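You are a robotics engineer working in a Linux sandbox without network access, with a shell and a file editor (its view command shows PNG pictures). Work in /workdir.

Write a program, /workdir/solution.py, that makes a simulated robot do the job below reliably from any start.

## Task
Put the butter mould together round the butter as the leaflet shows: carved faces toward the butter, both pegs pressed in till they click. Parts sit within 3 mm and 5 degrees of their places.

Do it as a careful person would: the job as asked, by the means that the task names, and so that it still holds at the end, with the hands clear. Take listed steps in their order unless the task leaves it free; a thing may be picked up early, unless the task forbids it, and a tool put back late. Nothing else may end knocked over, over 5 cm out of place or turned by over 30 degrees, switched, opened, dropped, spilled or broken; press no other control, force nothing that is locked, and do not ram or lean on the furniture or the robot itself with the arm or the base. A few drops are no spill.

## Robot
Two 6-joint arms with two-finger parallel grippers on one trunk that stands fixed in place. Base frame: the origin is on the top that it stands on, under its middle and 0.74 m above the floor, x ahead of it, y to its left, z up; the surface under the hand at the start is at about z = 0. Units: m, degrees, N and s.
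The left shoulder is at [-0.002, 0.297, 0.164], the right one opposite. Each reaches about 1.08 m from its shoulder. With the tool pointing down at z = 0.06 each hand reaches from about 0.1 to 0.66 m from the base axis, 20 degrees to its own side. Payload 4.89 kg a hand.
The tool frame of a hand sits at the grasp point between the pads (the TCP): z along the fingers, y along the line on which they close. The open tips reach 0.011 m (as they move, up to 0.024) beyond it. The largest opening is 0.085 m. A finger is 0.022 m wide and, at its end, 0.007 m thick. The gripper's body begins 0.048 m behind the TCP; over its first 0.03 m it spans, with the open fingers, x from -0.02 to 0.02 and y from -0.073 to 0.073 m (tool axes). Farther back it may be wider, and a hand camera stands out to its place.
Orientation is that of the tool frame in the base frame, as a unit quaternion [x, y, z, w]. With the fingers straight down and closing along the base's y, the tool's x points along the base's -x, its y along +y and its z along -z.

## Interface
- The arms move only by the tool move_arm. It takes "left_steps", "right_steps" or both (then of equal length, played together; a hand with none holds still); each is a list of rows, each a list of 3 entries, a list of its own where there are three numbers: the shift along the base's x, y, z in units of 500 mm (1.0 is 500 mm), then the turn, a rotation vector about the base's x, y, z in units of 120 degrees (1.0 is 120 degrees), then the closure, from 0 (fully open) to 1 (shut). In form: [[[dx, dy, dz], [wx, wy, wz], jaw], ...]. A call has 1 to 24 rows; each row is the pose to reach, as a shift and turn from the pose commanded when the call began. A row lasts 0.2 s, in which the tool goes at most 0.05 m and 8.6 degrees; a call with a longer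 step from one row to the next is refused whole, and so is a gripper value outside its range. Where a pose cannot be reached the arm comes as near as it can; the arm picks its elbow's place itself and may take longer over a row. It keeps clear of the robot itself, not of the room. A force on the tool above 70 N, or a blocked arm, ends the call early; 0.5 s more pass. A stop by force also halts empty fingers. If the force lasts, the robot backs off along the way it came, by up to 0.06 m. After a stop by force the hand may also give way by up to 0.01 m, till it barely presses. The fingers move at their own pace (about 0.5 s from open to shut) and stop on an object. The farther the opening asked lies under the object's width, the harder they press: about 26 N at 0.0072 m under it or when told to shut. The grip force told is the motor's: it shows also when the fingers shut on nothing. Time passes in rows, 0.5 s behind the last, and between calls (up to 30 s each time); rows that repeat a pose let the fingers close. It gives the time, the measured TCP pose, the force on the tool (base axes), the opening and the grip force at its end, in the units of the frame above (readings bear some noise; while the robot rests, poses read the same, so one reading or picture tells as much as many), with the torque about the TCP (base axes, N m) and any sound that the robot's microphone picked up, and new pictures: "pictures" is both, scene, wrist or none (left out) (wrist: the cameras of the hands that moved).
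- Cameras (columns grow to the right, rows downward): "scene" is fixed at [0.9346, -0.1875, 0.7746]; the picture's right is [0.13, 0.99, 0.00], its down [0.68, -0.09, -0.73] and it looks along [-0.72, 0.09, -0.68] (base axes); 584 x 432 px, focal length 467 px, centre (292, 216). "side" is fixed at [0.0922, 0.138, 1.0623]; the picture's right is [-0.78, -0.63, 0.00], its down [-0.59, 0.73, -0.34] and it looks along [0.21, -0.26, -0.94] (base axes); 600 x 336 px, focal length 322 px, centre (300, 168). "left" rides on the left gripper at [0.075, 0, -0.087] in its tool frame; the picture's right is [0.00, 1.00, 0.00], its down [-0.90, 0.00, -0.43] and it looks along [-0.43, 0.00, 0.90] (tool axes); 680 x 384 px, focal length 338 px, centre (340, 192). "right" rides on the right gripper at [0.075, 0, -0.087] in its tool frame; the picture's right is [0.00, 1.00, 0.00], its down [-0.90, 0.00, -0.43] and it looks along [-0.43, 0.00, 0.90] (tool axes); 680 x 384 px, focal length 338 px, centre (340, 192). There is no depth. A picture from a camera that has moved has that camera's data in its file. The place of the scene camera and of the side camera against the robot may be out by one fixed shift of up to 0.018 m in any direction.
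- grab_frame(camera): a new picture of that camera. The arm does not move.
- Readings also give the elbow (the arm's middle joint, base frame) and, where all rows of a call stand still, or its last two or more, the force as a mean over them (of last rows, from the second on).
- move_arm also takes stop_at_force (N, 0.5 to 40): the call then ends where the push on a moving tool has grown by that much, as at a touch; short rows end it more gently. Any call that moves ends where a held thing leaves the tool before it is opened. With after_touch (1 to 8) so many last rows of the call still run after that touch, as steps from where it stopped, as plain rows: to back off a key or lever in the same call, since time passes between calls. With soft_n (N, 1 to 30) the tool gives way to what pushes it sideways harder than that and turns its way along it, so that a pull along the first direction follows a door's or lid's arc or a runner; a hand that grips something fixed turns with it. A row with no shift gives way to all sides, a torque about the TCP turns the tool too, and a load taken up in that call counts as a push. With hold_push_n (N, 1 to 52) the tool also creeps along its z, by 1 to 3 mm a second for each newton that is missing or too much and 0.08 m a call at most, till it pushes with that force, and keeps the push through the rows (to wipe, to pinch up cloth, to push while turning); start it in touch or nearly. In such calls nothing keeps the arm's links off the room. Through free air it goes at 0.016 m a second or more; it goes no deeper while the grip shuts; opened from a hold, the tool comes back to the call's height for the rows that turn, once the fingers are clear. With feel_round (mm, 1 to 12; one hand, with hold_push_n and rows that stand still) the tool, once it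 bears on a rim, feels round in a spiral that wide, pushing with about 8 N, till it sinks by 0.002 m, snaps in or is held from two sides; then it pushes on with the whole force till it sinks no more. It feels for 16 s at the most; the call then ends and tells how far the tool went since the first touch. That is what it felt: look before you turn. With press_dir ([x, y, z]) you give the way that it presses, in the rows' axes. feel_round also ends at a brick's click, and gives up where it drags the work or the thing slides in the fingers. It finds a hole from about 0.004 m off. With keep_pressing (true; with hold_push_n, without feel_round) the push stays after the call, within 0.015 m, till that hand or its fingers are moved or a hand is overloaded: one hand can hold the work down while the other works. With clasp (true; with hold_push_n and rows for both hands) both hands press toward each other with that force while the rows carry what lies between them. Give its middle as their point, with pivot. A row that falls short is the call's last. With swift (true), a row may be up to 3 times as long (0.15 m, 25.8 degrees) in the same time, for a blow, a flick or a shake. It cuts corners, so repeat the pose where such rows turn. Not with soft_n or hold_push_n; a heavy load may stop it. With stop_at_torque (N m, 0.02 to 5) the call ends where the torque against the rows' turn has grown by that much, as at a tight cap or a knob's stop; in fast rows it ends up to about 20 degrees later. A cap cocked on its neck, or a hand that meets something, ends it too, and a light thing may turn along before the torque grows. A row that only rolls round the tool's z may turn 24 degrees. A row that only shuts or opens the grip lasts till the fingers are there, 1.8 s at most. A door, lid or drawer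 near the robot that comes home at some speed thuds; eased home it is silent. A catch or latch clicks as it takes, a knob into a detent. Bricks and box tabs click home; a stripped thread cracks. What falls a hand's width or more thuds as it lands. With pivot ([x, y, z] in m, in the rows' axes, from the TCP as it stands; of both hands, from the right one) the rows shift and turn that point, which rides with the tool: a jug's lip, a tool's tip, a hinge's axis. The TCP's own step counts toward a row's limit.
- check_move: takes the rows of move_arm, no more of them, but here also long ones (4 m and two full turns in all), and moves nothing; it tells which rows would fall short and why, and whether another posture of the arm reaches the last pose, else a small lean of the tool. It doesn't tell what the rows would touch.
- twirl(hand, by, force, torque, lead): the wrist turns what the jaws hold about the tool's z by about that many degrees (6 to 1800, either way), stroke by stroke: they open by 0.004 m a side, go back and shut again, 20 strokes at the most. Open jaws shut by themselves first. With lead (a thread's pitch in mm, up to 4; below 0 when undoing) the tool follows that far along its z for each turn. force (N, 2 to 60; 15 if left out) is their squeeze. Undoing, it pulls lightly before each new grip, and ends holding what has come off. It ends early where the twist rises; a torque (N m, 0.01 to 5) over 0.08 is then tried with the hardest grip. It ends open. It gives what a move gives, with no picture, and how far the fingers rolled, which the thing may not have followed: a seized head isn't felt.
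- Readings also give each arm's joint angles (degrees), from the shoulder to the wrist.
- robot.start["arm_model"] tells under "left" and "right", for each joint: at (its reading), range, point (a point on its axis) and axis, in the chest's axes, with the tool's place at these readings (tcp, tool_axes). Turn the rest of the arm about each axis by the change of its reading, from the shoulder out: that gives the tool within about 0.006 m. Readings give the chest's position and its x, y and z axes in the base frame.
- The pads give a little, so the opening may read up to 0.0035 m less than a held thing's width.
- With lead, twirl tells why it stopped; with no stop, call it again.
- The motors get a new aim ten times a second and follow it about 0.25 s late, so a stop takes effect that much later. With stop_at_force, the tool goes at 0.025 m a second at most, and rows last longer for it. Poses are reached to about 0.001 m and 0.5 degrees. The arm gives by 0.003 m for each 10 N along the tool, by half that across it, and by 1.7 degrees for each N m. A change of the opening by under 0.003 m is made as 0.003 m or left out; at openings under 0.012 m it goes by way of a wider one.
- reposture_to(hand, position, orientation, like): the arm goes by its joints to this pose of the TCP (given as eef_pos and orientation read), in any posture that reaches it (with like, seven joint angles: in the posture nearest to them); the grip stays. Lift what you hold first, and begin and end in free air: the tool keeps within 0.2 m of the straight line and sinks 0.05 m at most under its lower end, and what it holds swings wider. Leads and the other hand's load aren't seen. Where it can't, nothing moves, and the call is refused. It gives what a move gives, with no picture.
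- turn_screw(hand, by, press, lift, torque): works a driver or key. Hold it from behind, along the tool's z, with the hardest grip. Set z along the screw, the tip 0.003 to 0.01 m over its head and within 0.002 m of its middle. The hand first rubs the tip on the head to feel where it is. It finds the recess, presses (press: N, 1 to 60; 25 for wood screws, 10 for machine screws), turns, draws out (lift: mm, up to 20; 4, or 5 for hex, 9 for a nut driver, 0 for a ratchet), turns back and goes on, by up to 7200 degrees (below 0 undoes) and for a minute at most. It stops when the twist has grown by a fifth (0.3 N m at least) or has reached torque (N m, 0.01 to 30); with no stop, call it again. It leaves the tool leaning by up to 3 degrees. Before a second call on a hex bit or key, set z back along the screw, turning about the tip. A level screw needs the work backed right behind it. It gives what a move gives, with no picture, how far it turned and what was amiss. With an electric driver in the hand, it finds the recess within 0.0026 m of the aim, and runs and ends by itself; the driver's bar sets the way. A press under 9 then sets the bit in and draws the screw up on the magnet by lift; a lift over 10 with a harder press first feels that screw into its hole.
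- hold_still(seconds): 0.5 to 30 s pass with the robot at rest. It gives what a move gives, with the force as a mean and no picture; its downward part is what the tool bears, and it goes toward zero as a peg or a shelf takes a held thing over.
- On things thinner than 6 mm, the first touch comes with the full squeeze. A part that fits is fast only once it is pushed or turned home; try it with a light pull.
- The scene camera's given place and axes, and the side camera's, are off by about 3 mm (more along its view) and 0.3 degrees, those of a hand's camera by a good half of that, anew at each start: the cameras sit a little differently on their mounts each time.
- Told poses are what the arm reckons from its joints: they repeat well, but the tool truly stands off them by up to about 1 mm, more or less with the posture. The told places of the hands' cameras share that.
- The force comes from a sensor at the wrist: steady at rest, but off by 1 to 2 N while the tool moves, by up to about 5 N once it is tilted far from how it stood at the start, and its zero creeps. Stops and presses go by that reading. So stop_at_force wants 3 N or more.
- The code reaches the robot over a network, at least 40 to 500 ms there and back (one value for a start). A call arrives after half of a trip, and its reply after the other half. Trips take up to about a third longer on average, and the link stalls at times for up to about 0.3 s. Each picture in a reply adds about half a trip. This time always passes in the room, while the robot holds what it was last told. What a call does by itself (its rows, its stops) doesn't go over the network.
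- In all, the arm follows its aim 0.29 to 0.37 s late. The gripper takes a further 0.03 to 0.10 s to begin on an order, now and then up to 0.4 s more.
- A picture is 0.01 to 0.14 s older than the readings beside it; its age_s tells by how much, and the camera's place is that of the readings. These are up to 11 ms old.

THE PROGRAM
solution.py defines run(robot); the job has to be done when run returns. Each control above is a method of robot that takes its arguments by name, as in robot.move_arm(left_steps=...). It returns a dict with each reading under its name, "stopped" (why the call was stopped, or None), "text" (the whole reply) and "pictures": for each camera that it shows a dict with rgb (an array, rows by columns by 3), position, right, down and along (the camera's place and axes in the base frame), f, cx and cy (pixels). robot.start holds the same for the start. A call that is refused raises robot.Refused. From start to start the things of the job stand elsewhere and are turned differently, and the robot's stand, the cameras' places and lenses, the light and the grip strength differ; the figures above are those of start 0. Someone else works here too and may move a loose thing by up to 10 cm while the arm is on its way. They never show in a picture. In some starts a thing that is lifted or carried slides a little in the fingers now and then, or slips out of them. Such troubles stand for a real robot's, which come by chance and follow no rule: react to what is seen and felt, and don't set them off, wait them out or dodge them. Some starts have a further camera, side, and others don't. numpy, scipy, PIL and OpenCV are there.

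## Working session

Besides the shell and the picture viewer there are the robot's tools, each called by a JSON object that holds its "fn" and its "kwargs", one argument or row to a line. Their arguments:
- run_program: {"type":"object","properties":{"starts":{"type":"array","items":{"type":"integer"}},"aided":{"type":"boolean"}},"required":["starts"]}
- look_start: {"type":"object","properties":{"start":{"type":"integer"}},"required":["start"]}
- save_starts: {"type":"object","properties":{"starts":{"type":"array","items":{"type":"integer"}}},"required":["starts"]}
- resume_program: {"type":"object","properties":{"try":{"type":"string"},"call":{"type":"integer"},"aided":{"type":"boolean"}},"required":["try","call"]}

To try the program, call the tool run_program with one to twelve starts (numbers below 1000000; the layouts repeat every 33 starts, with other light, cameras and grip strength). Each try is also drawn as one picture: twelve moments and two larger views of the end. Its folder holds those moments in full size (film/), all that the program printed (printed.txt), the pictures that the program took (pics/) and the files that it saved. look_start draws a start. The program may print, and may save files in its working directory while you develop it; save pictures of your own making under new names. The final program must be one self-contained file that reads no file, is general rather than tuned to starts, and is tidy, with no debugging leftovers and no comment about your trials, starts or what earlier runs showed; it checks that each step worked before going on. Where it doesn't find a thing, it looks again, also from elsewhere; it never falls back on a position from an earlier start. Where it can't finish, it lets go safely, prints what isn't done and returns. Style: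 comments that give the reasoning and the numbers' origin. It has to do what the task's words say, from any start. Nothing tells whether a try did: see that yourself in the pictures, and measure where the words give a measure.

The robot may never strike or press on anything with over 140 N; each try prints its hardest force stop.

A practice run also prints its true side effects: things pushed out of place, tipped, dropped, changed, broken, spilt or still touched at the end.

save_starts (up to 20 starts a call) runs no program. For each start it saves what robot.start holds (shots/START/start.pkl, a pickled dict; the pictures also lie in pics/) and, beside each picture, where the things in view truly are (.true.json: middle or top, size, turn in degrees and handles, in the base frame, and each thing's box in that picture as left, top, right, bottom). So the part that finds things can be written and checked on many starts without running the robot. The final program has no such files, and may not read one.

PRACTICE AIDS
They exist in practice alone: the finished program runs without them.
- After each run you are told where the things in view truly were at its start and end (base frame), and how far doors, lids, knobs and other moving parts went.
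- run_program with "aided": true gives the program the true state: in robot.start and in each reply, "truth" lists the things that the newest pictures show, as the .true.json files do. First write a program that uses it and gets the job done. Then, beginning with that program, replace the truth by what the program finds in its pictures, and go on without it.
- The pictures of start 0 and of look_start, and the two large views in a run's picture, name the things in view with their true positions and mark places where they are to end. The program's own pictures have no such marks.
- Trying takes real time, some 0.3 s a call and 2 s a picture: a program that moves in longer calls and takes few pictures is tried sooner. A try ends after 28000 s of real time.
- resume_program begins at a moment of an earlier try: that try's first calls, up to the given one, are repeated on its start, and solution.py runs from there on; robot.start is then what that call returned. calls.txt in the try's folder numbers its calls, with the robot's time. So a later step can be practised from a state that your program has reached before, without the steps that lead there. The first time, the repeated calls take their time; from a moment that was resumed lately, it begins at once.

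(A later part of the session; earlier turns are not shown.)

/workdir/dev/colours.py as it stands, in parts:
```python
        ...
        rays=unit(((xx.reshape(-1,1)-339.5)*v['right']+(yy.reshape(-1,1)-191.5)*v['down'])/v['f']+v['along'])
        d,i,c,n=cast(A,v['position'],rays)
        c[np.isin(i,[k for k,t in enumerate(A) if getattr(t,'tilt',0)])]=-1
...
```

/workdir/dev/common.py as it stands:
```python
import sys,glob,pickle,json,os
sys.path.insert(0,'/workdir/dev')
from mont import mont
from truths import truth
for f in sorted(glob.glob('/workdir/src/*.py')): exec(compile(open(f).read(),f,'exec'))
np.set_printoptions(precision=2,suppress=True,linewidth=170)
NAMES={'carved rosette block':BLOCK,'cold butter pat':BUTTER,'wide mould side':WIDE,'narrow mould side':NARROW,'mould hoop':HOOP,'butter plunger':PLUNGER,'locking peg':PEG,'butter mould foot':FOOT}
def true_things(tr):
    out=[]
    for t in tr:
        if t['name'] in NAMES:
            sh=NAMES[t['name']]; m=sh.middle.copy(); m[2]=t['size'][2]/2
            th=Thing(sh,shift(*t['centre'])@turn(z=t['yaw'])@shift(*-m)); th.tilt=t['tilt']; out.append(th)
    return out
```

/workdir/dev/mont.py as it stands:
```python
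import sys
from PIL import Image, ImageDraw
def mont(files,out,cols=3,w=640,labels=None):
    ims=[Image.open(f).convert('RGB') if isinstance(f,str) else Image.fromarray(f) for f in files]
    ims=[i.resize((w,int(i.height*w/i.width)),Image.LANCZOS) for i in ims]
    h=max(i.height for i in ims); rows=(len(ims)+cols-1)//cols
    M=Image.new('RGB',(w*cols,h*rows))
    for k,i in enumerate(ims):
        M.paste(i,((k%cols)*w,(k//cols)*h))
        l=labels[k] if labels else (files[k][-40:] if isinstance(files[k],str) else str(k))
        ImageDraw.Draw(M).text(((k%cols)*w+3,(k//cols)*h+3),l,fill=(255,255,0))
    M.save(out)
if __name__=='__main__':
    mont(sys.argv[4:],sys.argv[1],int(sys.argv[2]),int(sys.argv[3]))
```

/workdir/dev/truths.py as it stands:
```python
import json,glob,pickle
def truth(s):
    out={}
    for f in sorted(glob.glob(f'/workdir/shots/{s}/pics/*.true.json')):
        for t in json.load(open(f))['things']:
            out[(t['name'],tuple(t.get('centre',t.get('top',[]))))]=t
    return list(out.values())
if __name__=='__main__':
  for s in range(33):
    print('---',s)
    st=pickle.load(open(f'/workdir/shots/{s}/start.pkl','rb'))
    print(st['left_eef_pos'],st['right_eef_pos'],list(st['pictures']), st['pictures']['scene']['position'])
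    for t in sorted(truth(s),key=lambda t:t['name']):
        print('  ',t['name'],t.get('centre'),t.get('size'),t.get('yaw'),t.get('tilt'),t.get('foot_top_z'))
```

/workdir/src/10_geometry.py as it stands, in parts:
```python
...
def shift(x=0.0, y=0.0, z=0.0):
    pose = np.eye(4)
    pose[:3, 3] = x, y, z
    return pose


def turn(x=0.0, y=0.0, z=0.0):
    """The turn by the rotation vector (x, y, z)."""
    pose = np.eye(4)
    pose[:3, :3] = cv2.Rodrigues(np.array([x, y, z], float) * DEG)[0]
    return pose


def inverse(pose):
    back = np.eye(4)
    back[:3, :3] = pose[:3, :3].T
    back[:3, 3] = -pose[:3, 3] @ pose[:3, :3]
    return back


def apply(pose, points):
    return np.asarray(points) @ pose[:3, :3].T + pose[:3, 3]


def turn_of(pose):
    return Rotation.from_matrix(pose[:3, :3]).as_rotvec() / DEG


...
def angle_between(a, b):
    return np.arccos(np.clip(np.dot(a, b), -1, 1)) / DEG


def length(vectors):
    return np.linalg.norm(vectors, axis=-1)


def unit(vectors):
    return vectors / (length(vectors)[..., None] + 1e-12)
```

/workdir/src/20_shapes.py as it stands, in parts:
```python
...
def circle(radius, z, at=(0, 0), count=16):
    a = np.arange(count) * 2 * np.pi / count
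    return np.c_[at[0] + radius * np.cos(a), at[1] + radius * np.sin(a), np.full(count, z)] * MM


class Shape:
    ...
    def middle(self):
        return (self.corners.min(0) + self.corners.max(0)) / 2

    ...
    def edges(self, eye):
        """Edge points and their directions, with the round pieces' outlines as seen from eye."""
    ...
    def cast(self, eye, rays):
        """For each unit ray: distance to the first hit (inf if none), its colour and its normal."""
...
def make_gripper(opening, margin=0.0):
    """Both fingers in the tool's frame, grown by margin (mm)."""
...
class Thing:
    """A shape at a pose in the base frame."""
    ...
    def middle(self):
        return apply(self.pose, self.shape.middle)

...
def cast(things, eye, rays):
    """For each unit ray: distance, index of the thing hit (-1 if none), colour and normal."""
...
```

```bash
cd /workdir; python3 - <<'E'
exec(open('/workdir/dev/common.py').read())
out=pickle.load(open('dev/col.pkl','rb'))
keys=sorted({(o['s'],o['side']) for o in out}); ref={}
for k in keys:
    O=[o for o in out if (o['s'],o['side'])==k and o['vi']<6]
    ref[k]=[np.log(14+np.median(np.vstack([o['rgb'][o['lab']==c] for o in O]),0)) for c in (BLUE,TABLE)]
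Rm=np.median(list(ref.values()),0); grey=np.array([.035,0,-.06]); print(np.exp(Rm.mean(0)-grey)); print(np.array([-np.diff(r[1]-r[0]) for r in ref.values()]).T)
F=[];Lb=[]
for o in out:
    r=ref[o['s'],o['side']]; m=o['lab']>=0
    x=np.log(o['rgb'][m]+14)+Rm.mean(0)-grey-np.mean(r,0)
    a=x[:,0]-x[:,1]; b=x[:,1]-x[:,2]
    F.append(np.c_[np.degrees(np.arctan2(b,a)),np.hypot(a,b),x[:,0],a,b]); Lb.append(o['lab'][m])
F=np.vstack(F);Lb=np.concatenate(Lb)
for c in range(8):
    f=F[Lb==c]; h=np.radians(np.median(f[:,0])); off=f[:,4]*np.cos(h)-f[:,3]*np.sin(h)
    print(c,'hue',np.median(f[:,0]).round(1),'off',np.percentile(off*10,[2,16,84,98]),'sat',np.percentile(f[:,1],[2,16,50,84,98]),'L',np.percentile(f[:,2],[2,16,50,84,98]))
E
```

```text
[88.83 89.41 88.26]
[[0.33 0.32 0.33 0.32 0.33 0.32 0.35 0.29 0.33 0.31 0.32 0.32 0.34 0.29 0.33 0.32 0.33 0.31 0.33 0.3  0.33 0.32 0.35 0.29]
 [0.31 0.29 0.31 0.29 0.31 0.3  0.31 0.27 0.3  0.28 0.3  0.29 0.3  0.27 0.31 0.29 0.31 0.29 0.32 0.29 0.3  0.3  0.32 0.27]]
0 hue 34.9 off [-0.53 -0.22  0.21  0.45] sat [0.13 0.2  0.25 0.29 0.34] L [3.35 3.81 4.06 4.27 4.43]
1 hue 29.4 off [-0.79 -0.41  0.34  0.78] sat [0.27 0.38 0.47 0.53 0.61] L [3.71 4.23 4.52 4.7  4.86]
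2 hue 59.6 off [-0.5  -0.18  0.13  0.28] sat [0.2  0.25 0.29 0.38 0.46] L [3.9  4.26 4.6  4.87 5.03]
3 hue 79.4 off [-0.32 -0.11  0.14  0.36] sat [0.32 0.44 0.47 0.5  0.53] L [4.24 4.55 4.89 5.02 5.12]
4 hue 7.6 off [-0.84 -0.34  0.3   0.71] sat [0.29 0.56 0.64 0.74 0.81] L [4.11 4.28 4.48 4.62 4.78]
5 hue -140.8 off [-0.29 -0.12  0.12  0.27] sat [0.14 0.18 0.21 0.23 0.26] L [3.79 3.98 4.11 4.24 4.38]
6 hue 46.4 off [-0.22 -0.11  0.12  0.24] sat [0.13 0.18 0.21 0.24 0.27] L [4.59 4.75 4.88 5.01 5.14]
7 hue 19.6 off [-0.81 -0.43  0.67  2.3 ] sat [0.01 0.03 0.06 0.19 0.42] L [3.37 3.56 3.89 4.47 4.98]
```

```bash
cd /workdir; cat > src/30_vision.py <<'E'

# ------------------------------------------------------------------------------------------------
# Seeing. Only the hand cameras are used: they come close, and they share the hand's own error.
# ------------------------------------------------------------------------------------------------

BOARD_TOP = 12 * MM
WORK_AREA = (0.06, 0.56, -0.66, 0.46)       # x from, to, y from, to: what the hands can get over

# In log(value + 14) of an sRGB picture a change of exposure or white balance is a mere offset.
TOE = 14.0
# Each material in the plane (log R/G, log G/B) of a balanced picture, from pixel statistics:
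# hue (degrees), spread across it, saturation and its spread, log R and its spread.
MATERIALS = {DARK: (35, 0.026, 0.25, 0.055, 4.00, 0.26),
             CHERRY: (29, 0.040, 0.46, 0.080, 4.48, 0.30),
             PALE: (60, 0.020, 0.31, 0.070, 4.60, 0.34),
             YELLOW: (79, 0.025, 0.46, 0.060, 4.80, 0.30),
             RED: (8, 0.040, 0.62, 0.120, 4.46, 0.26),
             BLUE: (-141, 0.030, 0.20, 0.050, 4.08, 0.28),
             TABLE: (46, 0.016, 0.21, 0.040, 4.86, 0.20),
             BLACK: (20, 0.040, 0.02, 0.050, 4.00, 0.70)}


def sample(image, pixels):
    """The image's values at these (column, row) positions, interpolated."""
    flat = np.asarray(pixels, np.float32).reshape(len(pixels), -1, 2)
    values = cv2.remap(image, flat, None, cv2.INTER_LINEAR, borderMode=cv2.BORDER_REPLICATE)
    return values.reshape(pixels.shape[:-1] + image.shape[2:])


class Camera:
    """What is learnt about one hand camera: its colour balance and its error on the mount."""

    def __init__(self):
        self.gain = np.ones(3, np.float32)
        self.mount = np.eye(4)

    def balance(self, views):
        """The blue board and the wooden top fill the work area; half-way between them lies grey."""
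        x, y = np.mgrid[0.10:0.50:0.005, -0.60:0.40:0.005]
        ground = np.c_[x.ravel(), y.ravel(), np.zeros(x.size)]
        logs = []
        for view in views:
            pixels = view.project(ground)
            logs.append(np.log(sample(view.rgb, pixels[view.shows(pixels)]) + TOE))
        logs = np.vstack(logs)
        warmth = logs[:, 0] - logs[:, 2]
        warm = warmth > np.percentile(warmth, [10, 85]).mean()
        grey = (np.median(logs[~warm], 0) + np.percentile(logs[warm], 62, axis=0)) / 2
        self.gain = (89 / np.exp(grey)).astype(np.float32)


class View:
    """One picture of a hand camera."""

    def __init__(self, picture, camera, tool, opening):
        self.camera, self.tool = camera, tool
        self.rgb = cv2.GaussianBlur(np.asarray(picture["rgb"], np.float32), (0, 0), 0.6)
        self.told = shift(*picture["position"])
        self.told[:3, :3] = np.transpose([picture["right"], picture["down"], picture["along"]])
        self.focal = picture["f"]
        self.centre = np.array([picture["cx"], picture["cy"]]) - 0.5
        self.free = 1 - self.mask([Thing(make_gripper(opening, margin=1), tool)])
        self.free[:3] = self.free[-3:] = self.free[:, :3] = self.free[:, -3:] = 0

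    @property
    def pose(self):
        return self.told @ self.camera.mount

    @property
    def eye(self):
        return self.pose[:3, 3]

    @cached_property
    def tones(self):
        return (self.rgb + TOE) * self.camera.gain

    @cached_property
    def belief(self):
        """For each material, the probability that a pixel shows it."""
        red, green, blue = cv2.split(np.log(cv2.GaussianBlur(self.tones, (0, 0), 0.8)))
        odds = []
        for hue, across, saturation, along, light, spread in MATERIALS.values():
            c, s = float(np.cos(hue * DEG)), float(np.sin(hue * DEG))
            misfit = (((c * (green - blue) - s * (red - green)) / across) ** 2
                      + ((c * (red - green) + s * (green - blue) - saturation) / along) ** 2
                      + ((red - light) / spread) ** 2)
            odds.append((1 + misfit / 9) ** -6 / (across * along * spread))     # Student's t
        total = sum(odds) + 0.3             # leaves room for colours that are none of these
        return [each / total for each in odds]

    def project(self, points):
        seen = apply(inverse(self.pose), points)
        return seen[..., :2] / np.maximum(seen[..., 2:], 0.005) * self.focal + self.centre

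    def rays(self, pixels):
        seen = np.c_[(pixels - self.centre) / self.focal, np.ones(len(pixels))]
        return unit(seen @ self.pose[:3, :3].T)

    def shows(self, pixels):
        """Whether these pixels are in the picture and not covered by the fingers."""
        return sample(self.free, pixels) > 0.99

    def mask(self, things):
        covered = np.zeros(self.rgb.shape[:2], np.float32)
        for thing in things:
            for hull in thing.shape.hulls:
                pixels = self.project(apply(thing.pose, hull)).round().astype(np.int32)
                cv2.fillConvexPoly(covered, cv2.convexHull(pixels), 1)
        return covered


def match_edges(thing, view, others, span):
    """Looks for the thing's visible edges within span pixels of where they should be.

    Gives a row for each edge point: the point, pixels across the edge for each metre that the
    point moves, the offset of the edge found, a weight, and whether it is part of the outline.
    """
    eye = view.eye
    points, ways = thing.shape.edges(apply(inverse(thing.pose), eye))
    points, ways = apply(thing.pose, points), ways @ thing.pose[:3, :3].T
    pixels = view.project(points)
    along = unit(view.project(points + 0.1 * MM * ways) - pixels)
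    across = along[:, ::-1] * [-1, 1]
    keep = view.shows(pixels + 2 * across) & view.shows(pixels - 2 * across)
    points, pixels, along, across = points[keep], pixels[keep], along[keep], across[keep]

    # A ray to the point and one to either side tell whether it is hidden, and what meets there.
    probes = np.vstack([pixels, pixels - 1.5 * across, pixels + 1.5 * across])
    depth, index, colour, normal = (a.reshape(3, len(pixels), *a.shape[1:])
                                    for a in cast([thing, *others], eye, view.rays(probes)))
    depth, far = np.minimum(depth, 9.0), length(points - eye)
    outline = colour[1] != colour[2]
    crease = ((normal[1] * normal[2]).sum(1) < 0.8) | (abs(depth[1] - depth[2]) > 5 * MM)
    covered = ((index[1:] > 0) & (depth[1:] < far - 3 * MM)).any(0)
    keep = (depth[0] > far - 0.5 * MM) & ~covered & (index[1:] == 0).any(0)
    keep &= outline | (crease & (span <= 4))        # creases are only told apart from close by
    if not keep.any():
        return np.zeros((0, 9))
    first = index[1] == 0
    own = np.where(first, colour[1], colour[2])[keep]
    across = np.where(first[:, None], across, -across)[keep]        # now it points outward
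    points, pixels, along, outline = points[keep], pixels[keep], along[keep], outline[keep]

    offsets = np.arange(-span - 2.5, span + 2.6, 0.5)
    line = pixels[:, None] + across[:, None] * offsets[:, None]
    tones = sum(sample(view.tones, line + k * along[:, None]) for k in (-1.5, 0, 1.5)) / 3
    mean = tones.mean(1, keepdims=True)
    step = (tones[:, 6:-4] - tones[:, 4:-6]) / length(mean)[..., None]
    # Shadows and grain change the brightness only, so an outline goes mostly by the change of tint.
    brighter = (step * unit(mean)).sum(2)
    strength = np.sqrt(length(step) ** 2 - np.where(outline, 0.9, 0.8)[:, None] * brighter ** 2)
    trust = np.full(strength.shape, 0.4)
    for tint in np.unique(own[outline]):
        rows = outline & (own == tint)
        belief = sample(view.belief[tint], line[rows])
        trust[rows] = (0.2 + 0.8 * belief[:, :-10]) * (1 - 0.8 * belief[:, 10:])

    offsets = offsets[5:-5]
    score = np.sqrt(strength) * trust * np.exp(-(offsets / span) ** 2)
    peaks = (strength[:, 1:-1] > strength[:, :-2]) & (strength[:, 1:-1] >= strength[:, 2:])
    rows, best = np.arange(len(points)), (score[:, 1:-1] * peaks).argmax(1) + 1
    before, at, after = (strength[rows, best + k] for k in (-1, 0, 1))
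    offset = offsets[best] + np.clip((after - before) / (2 * at - before - after + 1e-9), -1, 1) / 4
    weight = peaks.any(1) * trust[rows, best] * np.clip(at / 0.025 - 0.2, 0, 1)
    lever = np.stack([((view.project(points + 0.01 * MM * axis) - pixels) * across).sum(1)
                      for axis in np.eye(3)], 1) / (0.01 * MM)
    return np.c_[points, lever, offset, weight, outline]


def levers(matches, frame):
    """How the matches move with a shift (mm) and a turn (degrees) in the axes of frame."""
    arm, lever, axes = matches[:, :3] - frame[:3, 3], matches[:, 3:6], frame[:3, :3]
    return np.c_[lever @ axes * MM, np.cross(arm, lever) @ axes * DEG]


def nudge(change):
    return shift(*change[:3] * MM) @ turn(*change[3:])


def robust_step(jacobian, matches, span, stiffness, so_far):
    """One least squares step that ignores stray matches; stiffness pulls so_far back to zero."""
    step = np.zeros(len(so_far))
    for scale in (1.0, 0.6, 0.4, 0.3):
        left = matches[:, 6] - jacobian @ step
        weight = matches[:, 7] / (1 + (left / (scale * span)) ** 2) ** 2 * (2 / span) ** 2
        normal = jacobian.T @ (jacobian * weight[:, None]) + np.diag(stiffness)
        step = np.linalg.solve(normal, jacobian.T @ (weight * matches[:, 6]) - stiffness * so_far)
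    return step


class Sighting(Thing):
    """A thing at a pose, with how well the pictures bear that out."""

    def __init__(self, shape, pose, views, others):
        super().__init__(shape, pose)
        matches = np.vstack([match_edges(self, view, others, 4) for view in views])
        hits = np.minimum(1, matches[:, 7] / 0.35) * np.exp(-(matches[:, 6] / 1.5) ** 2)
        counts = np.where(matches[:, 8] > 0, 1, 0.15)
        self.seen = counts.sum()
        self.edge_share = hits @ counts / (self.seen + 3)
        self.colour_share = self.check_colours(views, others)

    def check_colours(self, views, others):
        """The share of it that has the right colour; a small red ledge counts as much as the rest."""
        points, distance, _ = self.shape.cloud
        points = apply(self.pose, points[distance < -0.8 * MM][:900])
        beliefs = {}
        for view in views:
            pixels = view.project(points)
            pixels = pixels[view.shows(pixels)]
            _, index, colour, _ = cast([self, *others], view.eye, view.rays(pixels))
            for tint in np.unique(colour[index == 0]):
                spots = pixels[(index == 0) & (colour == tint)]
                beliefs.setdefault(tint, []).extend(sample(view.belief[tint], spots))
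        counts = [min(len(each), 25) for each in beliefs.values()]
        return np.dot([np.mean(each) for each in beliefs.values()], counts) / (sum(counts) + 1e-9)

    @property
    def quality(self):
        return self.edge_share * min(1.0, self.colour_share / 0.7)


def fit(thing, views, others, slack, spans=(10, 6, 4, 3, 2), frame=None):
    """Moves the thing onto its edges in the views.

    slack says how far off it may well be: shifts (mm) and turns (degrees) in the axes of frame,
    which by default are the base's axes at its middle.
    """
    frame = shift(*thing.middle) if frame is None else frame
    within = inverse(frame) @ thing.pose
    change, stiffness = np.zeros(6), 1 / np.square(slack, dtype=float)
    for span in spans:
        moved = Thing(thing.shape, frame @ nudge(change) @ within)
        matches = np.vstack([match_edges(moved, view, others, span) for view in views])
        jacobian = levers(matches, frame @ shift(*change[:3] * MM))
        change += robust_step(jacobian, matches, span, stiffness, change)
    return Sighting(thing.shape, frame @ nudge(change) @ within, views, others)


def calibrate(camera, views, things, others):
    """Finds the camera's mount error: the one with which views from all sides agree on the things."""
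    # The mount is good to about 2 mm and 0.2 degrees; what stands on the board is level and at
    # its height, which fixes the one direction that turning the hand does not reveal.
    slack = [2, 2, 3, 0.2, 0.2, 0.2] + [4, 4, 0.3, 0.1, 0.1, 2] * len(things)
    change, stiffness = np.zeros(len(slack)), 1 / np.square(slack)
    frames = [shift(*thing.middle) for thing in things]
    within = [inverse(frame) @ thing.pose for frame, thing in zip(frames, things)]
    camera.mount = np.eye(4)
    for span in (10, 6, 4, 3, 2, 2):
        blocks, found = [], []
        for view, (k, thing) in itertools.product(views, enumerate(things)):
            matches = match_edges(thing, view, [t for t in things + others if t is not thing], span)
            block = np.zeros((len(matches), len(slack)))
            block[:, :6] = -levers(matches, view.pose)
            block[:, 6 * k + 6:6 * k + 12] = levers(matches, frames[k])
            blocks.append(block)
            found.append(matches)
        change += robust_step(np.vstack(blocks), np.vstack(found), span, stiffness, change)
        camera.mount = nudge(change[:6])
        for k, thing in enumerate(things):
            thing.pose = frames[k] @ nudge(change[6 * k + 6:6 * k + 12]) @ within[k]


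def propose(shape, stances, views, known, area, count):
    """The likeliest poses in area: where the shape's colours fill it and end at its surface.

    stances are the ways in which it may rest, as poses over the origin.
    """
    cell, pad = 4 * MM, 32
    xs = np.arange(area[0] - pad * cell, area[1] + pad * cell, cell)
    ys = np.arange(area[2] - pad * cell, area[3] + pad * cell, cell)
    ground = np.stack([*np.meshgrid(xs, ys, indexing="ij"), np.zeros((len(xs), len(ys)))], 2)
    unexplained = [view.free * (1 - cv2.dilate(view.mask(known), np.ones((5, 5)))) for view in views]
    layers = {}

    def layer(tint, level):
        """How much the views agree on this colour, over the whole area at one height."""
        if (tint, level) not in layers:
            total, seen = 0.0, 0.3
            for view, usable in zip(views, unexplained):
                pixels = view.project(ground + [0, 0, level * cell])
                weight = sample(usable, pixels)
                total, seen = total + weight * sample(view.belief[tint], pixels), seen + weight
            layers[tint, level] = total / seen
        return layers[tint, level]

    points, distance, colours = shape.cloud
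    inside = [np.flatnonzero((distance < -1.5 * MM) & (colours == tint))[:70 if k == 0 else 20]
              for k, tint in enumerate(dict.fromkeys(shape.colours))]
    inside, around = np.concatenate(inside), np.flatnonzero(abs(distance - 10 * MM) < 3 * MM)[:110]
    chosen = np.r_[inside, around]
    votes = np.r_[np.full(len(inside), 1 / len(inside)), np.full(len(around), -1 / len(around))]

    found = []
    for stance, yaw in itertools.product(stances, range(0, 360, 12)):
        pose = turn(z=yaw) @ stance
        score = np.zeros((len(xs) - 2 * pad, len(ys) - 2 * pad), np.float32)
        cells = np.round(apply(pose, points[chosen]) / cell).astype(int)
        for (i, j, level), tint, vote in zip(cells, colours[chosen], votes.tolist()):
            score += vote * layer(tint, level)[pad + i:i - pad, pad + j:j - pad]
        for _ in range(3):
            i, j = np.unravel_index(score.argmax(), score.shape)
            found.append((score[i, j], Thing(shape, shift(xs[pad + i], ys[pad + j]) @ pose)))
            score[max(0, i - 8):i + 9, max(0, j - 8):j + 9] = -1
    best = []
    for score, thing in sorted(found, key=lambda entry: -entry[0]):
        if len(best) < count and score > 0.1 and not any(
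                is_near(thing, other.pose, 20 * MM, 30) for other in best):
            best.append(thing)
    return best


def misfit(thing, pose):
    """How far (m, degrees) the thing is from pose, allowing for its symmetry."""
    shape = thing.shape
    apart = length(thing.middle - apply(pose, shape.middle))
    if shape is PEG:
        return apart, angle_between(thing.pose[:3, 2], pose[:3, 2])
    return apart, min(length(turn_of(inverse(pose @ same) @ thing.pose)) for same in shape.alike)


def is_near(thing, pose, distance, angle):
    apart, turned = misfit(thing, pose)
    return apart <= distance and turned <= angle

E
cat >> dev/common.py <<'E'
def load_views(f):
    S=pickle.load(open(f,'rb')); cams={'left':Camera(),'right':Camera()}; V=[]
    for v in S:
        tool=np.eye(4); tool[:3,:3]=v['tR']; tool[:3,3]=v['tp']
        w=View(v,cams[v['side']],tool,v['w']); w.tag=v['tag']; w.side=v['side']; V.append(w)
    for k,c in cams.items(): c.balance([v for v in V if v.side==k and v.tag=='survey'])
    return V,cams
def draw(view,things,others=(),k=2,span=3):
    im=cv2.resize((255*np.clip((view.tones-14)/200,0,1)**.8).astype(np.uint8),None,fx=k,fy=k,interpolation=cv2.INTER_CUBIC)
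    for t in things:
        m=match_edges(t,view,[o for o in list(things)+list(others) if o is not t],span)
        for p,r in zip(view.project(m[:,:3]),m):
            cv2.circle(im,tuple(np.round(p*k+(k-1)/2).astype(int)),2 if r[8] else 1,(0,255,0) if abs(r[6])<1.2 and r[7]>.15 else (255,0,255),-1)
    return im[::-1,::-1].copy()
E
cat > dev/t_survey.py <<'E'
exec(open('/workdir/dev/common.py').read())
import time
for s in sys.argv[1:]:
    V,cams=load_views(f'runs/005_start{s}/shots.pkl'); T=true_things(truth(int(s))); SV=V[:6]; known=[]; t0=time.time(); line=[]
    for sh in (FOOT,HOOP,PLUNGER,BUTTER,PEG,PEG,WIDE,WIDE,BLOCK,NARROW,NARROW):
        c=propose(sh,[shift(z=BOARD_TOP)],SV,known,WORK_AREA,4)
        slack=(10,10,.5,.5,.5,15) if sh in (FOOT,PEG,WIDE,NARROW) else (10,10,4,12,12,15)
        f=sorted([fit(t,SV,known+([Thing(HOLDERS[sh],t.pose)] if sh in HOLDERS else []),slack,(12,10,6,4,3)) for t in c],key=lambda f:-f.quality)
        b=f[0]; known.append(b)
        if sh in HOLDERS: known.append(Thing(HOLDERS[sh],b.pose))
        e=min((misfit(b,t.pose)+(t.tilt,) for t in T if t.shape is sh))
        wrong=max([x.quality for x in f if not any(is_near(x,t.pose,.012,30) for t in T if t.shape is sh)]+[0])
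        line.append(f'{sh.name[:4]} {b.quality:.2f}/{wrong:.2f} {e[0]*1000:.0f} {e[1]-e[2]:.0f}')
    print(s,'|'.join(line),round(time.time()-t0))
E
export OMP_NUM_THREADS=1 OPENBLAS_NUM_THREADS=1; python3 dev/t_survey.py 0 2 4 9 16 19 > dev/o1 & python3 dev/t_survey.py 20 22 28 30 32 29 > dev/o2; wait; cat dev/o1 dev/o2
```

```text
Traceback (most recent call last):
  File "/workdir/dev/t_survey.py", line 6, in <module>
    c=propose(sh,[shift(z=BOARD_TOP)],SV,known,WORK_AREA,4)
  File "/workdir/src/30_vision.py", line 300, in propose
    score += vote * layer(tint, level)[pad + i:i - pad, pad + j:j - pad]
ValueError: operands could not be broadcast together with shapes (125,280) (0,280) (125,280) 
Traceback (most recent call last):
  File "/workdir/dev/t_survey.py", line 6, in <module>
    c=propose(sh,[shift(z=BOARD_TOP)],SV,known,WORK_AREA,4)
  File "/workdir/src/30_vision.py", line 300, in propose
    score += vote * layer(tint, level)[pad + i:i - pad, pad + j:j - pad]
ValueError: operands could not be broadcast together with shapes (125,280) (0,280) (125,280) 
```

```bash
cd /workdir && cat src/10_geometry.py && cat src/20_shapes.py
```

```text
import itertools
from functools import cached_property

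import cv2
import numpy as np
from scipy.spatial import ConvexHull
from scipy.spatial.transform import Rotation

MM = 0.001
DEG = np.pi / 180


# ------------------------------------------------------------------------------------------------
# Poses: 4 x 4 matrices, lengths in metres, angles given in degrees
# ------------------------------------------------------------------------------------------------

def shift(x=0.0, y=0.0, z=0.0):
    pose = np.eye(4)
    pose[:3, 3] = x, y, z
    return pose


def turn(x=0.0, y=0.0, z=0.0):
    """The turn by the rotation vector (x, y, z)."""
    pose = np.eye(4)
    pose[:3, :3] = cv2.Rodrigues(np.array([x, y, z], float) * DEG)[0]
    return pose


def inverse(pose):
    back = np.eye(4)
    back[:3, :3] = pose[:3, :3].T
    back[:3, 3] = -pose[:3, 3] @ pose[:3, :3]
    return back


def apply(pose, points):
    return np.asarray(points) @ pose[:3, :3].T + pose[:3, 3]


def turn_of(pose):
    return Rotation.from_matrix(pose[:3, :3]).as_rotvec() / DEG


def yaw_of(pose):
    return np.arctan2(pose[1, 0], pose[0, 0]) / DEG


def angle_between(a, b):
    return np.arccos(np.clip(np.dot(a, b), -1, 1)) / DEG


def length(vectors):
    return np.linalg.norm(vectors, axis=-1)


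def unit(vectors):
    return vectors / (length(vectors)[..., None] + 1e-12)


# ------------------------------------------------------------------------------------------------
# Shapes. The sizes (mm, half sizes across) were measured by fitting these models to close-up
# pictures from the hand cameras. A part's origin is the middle of its underside, x runs along it
# and z points up as it sits in the mould.
# ------------------------------------------------------------------------------------------------

DARK, CHERRY, PALE, YELLOW, RED, BLUE, TABLE, BLACK = range(8)


def rectangle(half_x, half_y, z, at=(0, 0)):
    return np.array([[at[0] + i * half_x, at[1] + j * half_y, z]
                     for i, j in ((1, 1), (-1, 1), (-1, -1), (1, -1))]) * MM


def circle(radius, z, at=(0, 0), count=16):
    a = np.arange(count) * 2 * np.pi / count
    return np.c_[at[0] + radius * np.cos(a), at[1] + radius * np.sin(a), np.full(count, z)] * MM


class Shape:
    """A union of convex solids, with sample points along the edges that show in a picture."""

    def __init__(self, name, alike=()):
        self.name = name
        self.alike = [np.eye(4), *alike]    # the turns that leave it as it was
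        self.solids, self.colours, self.hulls = [], [], []
        self.edge_points, self.edge_ways, self.drums = [], [], []

    def add_solid(self, corners, colour):
        planes = ConvexHull(corners).equations
        self.solids.append(planes[np.unique(planes.round(5), axis=0, return_index=True)[1]])
        self.colours.append(colour)
        self.hulls.append(corners)

    def add_line(self, a, b):
        count = int(length(b - a) / (4 * MM))
        for k in range(1, count):
            self.edge_points.append(a + (b - a) * k / count)
            self.edge_ways.append(unit(b - a))

    def add_circle(self, radius, z, at=(0, 0)):
        ring = circle(radius, z, at, max(12, int(1.6 * radius)))
        self.edge_points += list(ring)
        self.edge_ways += list(unit(np.roll(ring, 1, 0) - np.roll(ring, -1, 0)))

    def add_outlines(self, rings):
        for k in range(4):
            for ring in rings:
                self.add_line(ring[k - 1], ring[k])
            for low, high in zip(rings, rings[1:]):
                self.add_line(low[k], high[k])

    def add_box(self, levels, colour, at=(0, 0)):
        """A box with chamfers, given as (half x, half y, z) from the bottom up."""
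        rings = [rectangle(*level, at) for level in levels]
        self.add_solid(np.vstack(rings), colour)
        self.add_outlines(rings)

    def add_frame(self, outside, levels, colour):
        """Four mitred walls; levels gives the opening as in add_box."""
        inner = [rectangle(*level) for level in levels]
        outer = [rectangle(*outside, levels[k][2]) for k in (0, -1)]
        for k in range(4):
            self.add_solid(np.vstack([ring[[k - 1, k]] for ring in inner + outer]), colour)
        self.add_outlines(inner)
        self.add_outlines(outer)

    def add_turned(self, levels, colour, at=(0, 0)):
        """A round piece, given as (radius, z) from the bottom up."""
        self.add_solid(np.vstack([circle(*level, at) for level in levels]), colour)
        for level in levels:
            self.add_circle(*level, at)
        for (radius, low), (other, high) in zip(levels, levels[1:]):
            if radius == other:
                heights = np.arange(low + 3, high - 2, 4)
                self.drums.append((np.array(at) * MM, radius * MM, heights * MM))

    @cached_property
    def corners(self):
        return np.vstack(self.hulls)

    @cached_property
    def middle(self):
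        return (self.corners.min(0) + self.corners.max(0)) / 2

    @cached_property
    def reach(self):
        return length(self.corners - self.middle).max()

    @cached_property
    def cloud(self):
        """Evenly spread points in and round the shape, their distance to it and its colour there."""
        low, high = self.corners.min(0) - 14 * MM, self.corners.max(0) + 14 * MM
        steps = np.arange(30000)[:, None] / 1.22074408 ** np.arange(1, 4)    # the R3 sequence
        points = low + (high - low) * (steps % 1)
        each = self.distances(points)
        return points, each.min(0), np.array(self.colours)[each.argmin(0)]

    def distances(self, points):
        """From each solid, negative inside; too small off a corner, which errs on the safe side."""
        return np.array([(points @ s[:, :3].T + s[:, 3]).max(1) for s in self.solids])

    def edges(self, eye):
        """Edge points and their directions, with the round pieces' outlines as seen from eye."""
        points, ways = [np.array(self.edge_points)], [np.array(self.edge_ways)]
        for at, radius, heights in self.drums:
            away = eye[:2] - at
            if length(away) > 1.5 * radius:
                for sign in (1, -1):
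                    a = np.arctan2(away[1], away[0]) + sign * np.arccos(radius / length(away))
                    spot = at + radius * np.array([np.cos(a), np.sin(a)])
                    points.append(np.c_[np.tile(spot, (len(heights), 1)), heights])
                    ways.append(np.tile([0.0, 0.0, 1.0], (len(heights), 1)))
        return np.vstack(points), np.vstack(ways)

    def cast(self, eye, rays):
        """For each unit ray: distance to the first hit (inf if none), its colour and its normal."""
        depth = np.full(len(rays), np.inf)
        colour, normal = np.full(len(rays), -1), np.zeros((len(rays), 3))
        near = np.flatnonzero(length(np.cross(rays, self.middle - eye)) < self.reach)
        for planes, tint in zip(self.solids, self.colours) if len(near) else ():
            slope = rays[near] @ planes[:, :3].T + 1e-12
            # Solids are shrunk by 0.05 mm, or they would hide their own edges.
            cut = -(planes[:, :3] @ eye + planes[:, 3] + 0.05 * MM) / slope
            entries = np.where(slope < 0, cut, -np.inf)
            enter, leave = entries.max(1), np.where(slope > 0, cut, np.inf).min(1)
            hit = (enter > 0) & (enter < leave) & (enter < depth[near])
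            depth[near[hit]], colour[near[hit]] = enter[hit], tint
            normal[near[hit]] = planes[entries[hit].argmax(1), :3]
        return depth, colour, normal


HALF_TURN = turn(z=180)
EAR = 78            # mm from the mould's middle to a peg's axis


def make_foot():
    foot = Shape("foot", [HALF_TURN])
    foot.add_box([(97.6, 59.6, 0.3), (97.6, 59.6, 11.7)], DARK)
    foot.add_frame((63, 53), [(48.7, 38.7, 11.7), (48.7, 38.7, 28), (50.7, 40.7, 30)], DARK)
    foot.add_frame((50, 40), [(38, 28, 11.7), (38, 28, 14.5), (39.5, 29.5, 16)], DARK)
    for at in ((EAR, 0), (-EAR, 0)):
        foot.add_turned([(13, 11.7), (13, 30)], DARK, at)
        foot.add_circle(7.3, 30, at)
    return foot


def make_block():
    block = Shape("rosette block", [HALF_TURN])
    block.add_box([(37.3, 27.3, 0.3), (37.3, 27.3, 29.7)], PALE)
    return block


def make_butter():
    # Its edges are rounded, so that its outline is that of a box 0.7 mm smaller all round.
    over = shift(z=46 * MM) @ turn(x=180)
    butter = Shape("butter", [HALF_TURN, over, over @ HALF_TURN])
    butter.add_box([(35.3, 25.3, 0.7), (35.3, 25.3, 45.3)], YELLOW)
    return butter


def make_side(name, half, ledge):
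    """The carved face is at -y; the ledge that bears the hoop is on the other face."""
    side = Shape(name)
    side.add_box([(half, 5, 0), (half, 5, 86), (half - 2, 3, 90)], PALE)
    side.add_box([(ledge, 2.9, 49), (ledge, 2.9, 58.7)], CHERRY, (0, 7.8))
    return side


def make_rails(half):
    rails = Shape("rails")
    for y in (10, -10):
        rails.add_box([(half, 3.9, 0), (half, 3.9, 10)], PALE, (0, y))
    return rails


def make_hoop():
    over = shift(z=16 * MM) @ turn(x=180)
    hoop = Shape("hoop", [HALF_TURN, over, over @ HALF_TURN])
    hoop.add_frame((63, 53), [(51, 41, 0), (49, 39, 2), (49, 39, 14), (51, 41, 16)], CHERRY)
    for sign in (1, -1):
        hoop.add_turned([(14, 0), (14, 16)], CHERRY, (sign * EAR, 0))
        hoop.add_box([(4.5, 10, 0), (4.5, 10, 16)], CHERRY, (sign * 66, 0))
        for z in (0, 16):
            hoop.add_circle(7.4, z, (sign * EAR, 0))
    return hoop


def make_peg():
    peg = Shape("peg")
    peg.add_turned([(5, 1), (5, 84)], PALE)
    peg.add_turned([(11, 84), (11, 100), (7, 104)], RED)
    return peg


def make_cup():
    cup = Shape("cup")
    cup.add_turned([(13, 0), (13, 24)], PALE)
    return cup


def make_plunger():
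    plunger = Shape("plunger", [HALF_TURN])
    plunger.add_box([(36.8, 26.8, 2), (36.8, 26.8, 10.8)], CHERRY)
    plunger.add_turned([(9, 10.8), (9, 41)], CHERRY)
    plunger.add_turned([(10, 41), (15, 45), (15, 58), (10, 63)], CHERRY)
    return plunger


FOOT, BLOCK, BUTTER = make_foot(), make_block(), make_butter()
WIDE, NARROW = make_side("wide side", 48, 35.8), make_side("narrow side", 27.5, 15.3)
HOOP, PEG, PLUNGER = make_hoop(), make_peg(), make_plunger()
HOLDERS = {WIDE: make_rails(40), NARROW: make_rails(24), PEG: make_cup()}


def tip_reach(opening):
    """How far the finger tips stand beyond the TCP: they swing on an arc, from 11 to 24 mm."""
    return np.sqrt(0.057 ** 2 - (opening / 2 - 0.0062) ** 2) - 0.033


def make_gripper(opening, margin=0.0):
    """Both fingers in the tool's frame, grown by margin (mm)."""
    gripper, gap, tip = Shape("gripper"), opening / 2 / MM, tip_reach(opening) / MM
    for sign in (1, -1):
        for levels in ([(11, 0, 7, tip + margin), (11, 0, 14, tip - 22), (11, 0, 17, tip - 38)],
                       [(13, 6, 17, tip - 28), (20, 5, 28, tip - 42), (20, 5, 36, tip - 60)]):
            gripper.add_solid(np.vstack([
                rectangle(half + margin, (out - inner) / 2 + margin, z,
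                          (0, sign * (gap + (out + inner) / 2)))
                for half, inner, out, z in levels]), BLACK)
    return gripper


class Thing:
    """A shape at a pose in the base frame."""

    def __init__(self, shape, pose):
        self.shape, self.pose = shape, pose

    @property
    def middle(self):
        return apply(self.pose, self.shape.middle)

    @property
    def corners(self):
        return apply(self.pose, self.shape.corners)

    def distance(self, points):
        return self.shape.distances(apply(inverse(self.pose), points)).min(0)


def cast(things, eye, rays):
    """For each unit ray: distance, index of the thing hit (-1 if none), colour and normal."""
    depth, index = np.full(len(rays), np.inf), np.full(len(rays), -1)
    colour, normal = np.full(len(rays), -1), np.zeros((len(rays), 3))
    for k, thing in enumerate(things):
        axes = thing.pose[:3, :3]
        d, c, n = thing.shape.cast((eye - thing.pose[:3, 3]) @ axes, rays @ axes)
        hit = d < depth
        depth[hit], index[hit], colour[hit], normal[hit] = d[hit], k, c[hit], n[hit] @ axes.T
    return depth, index, colour, normal
```

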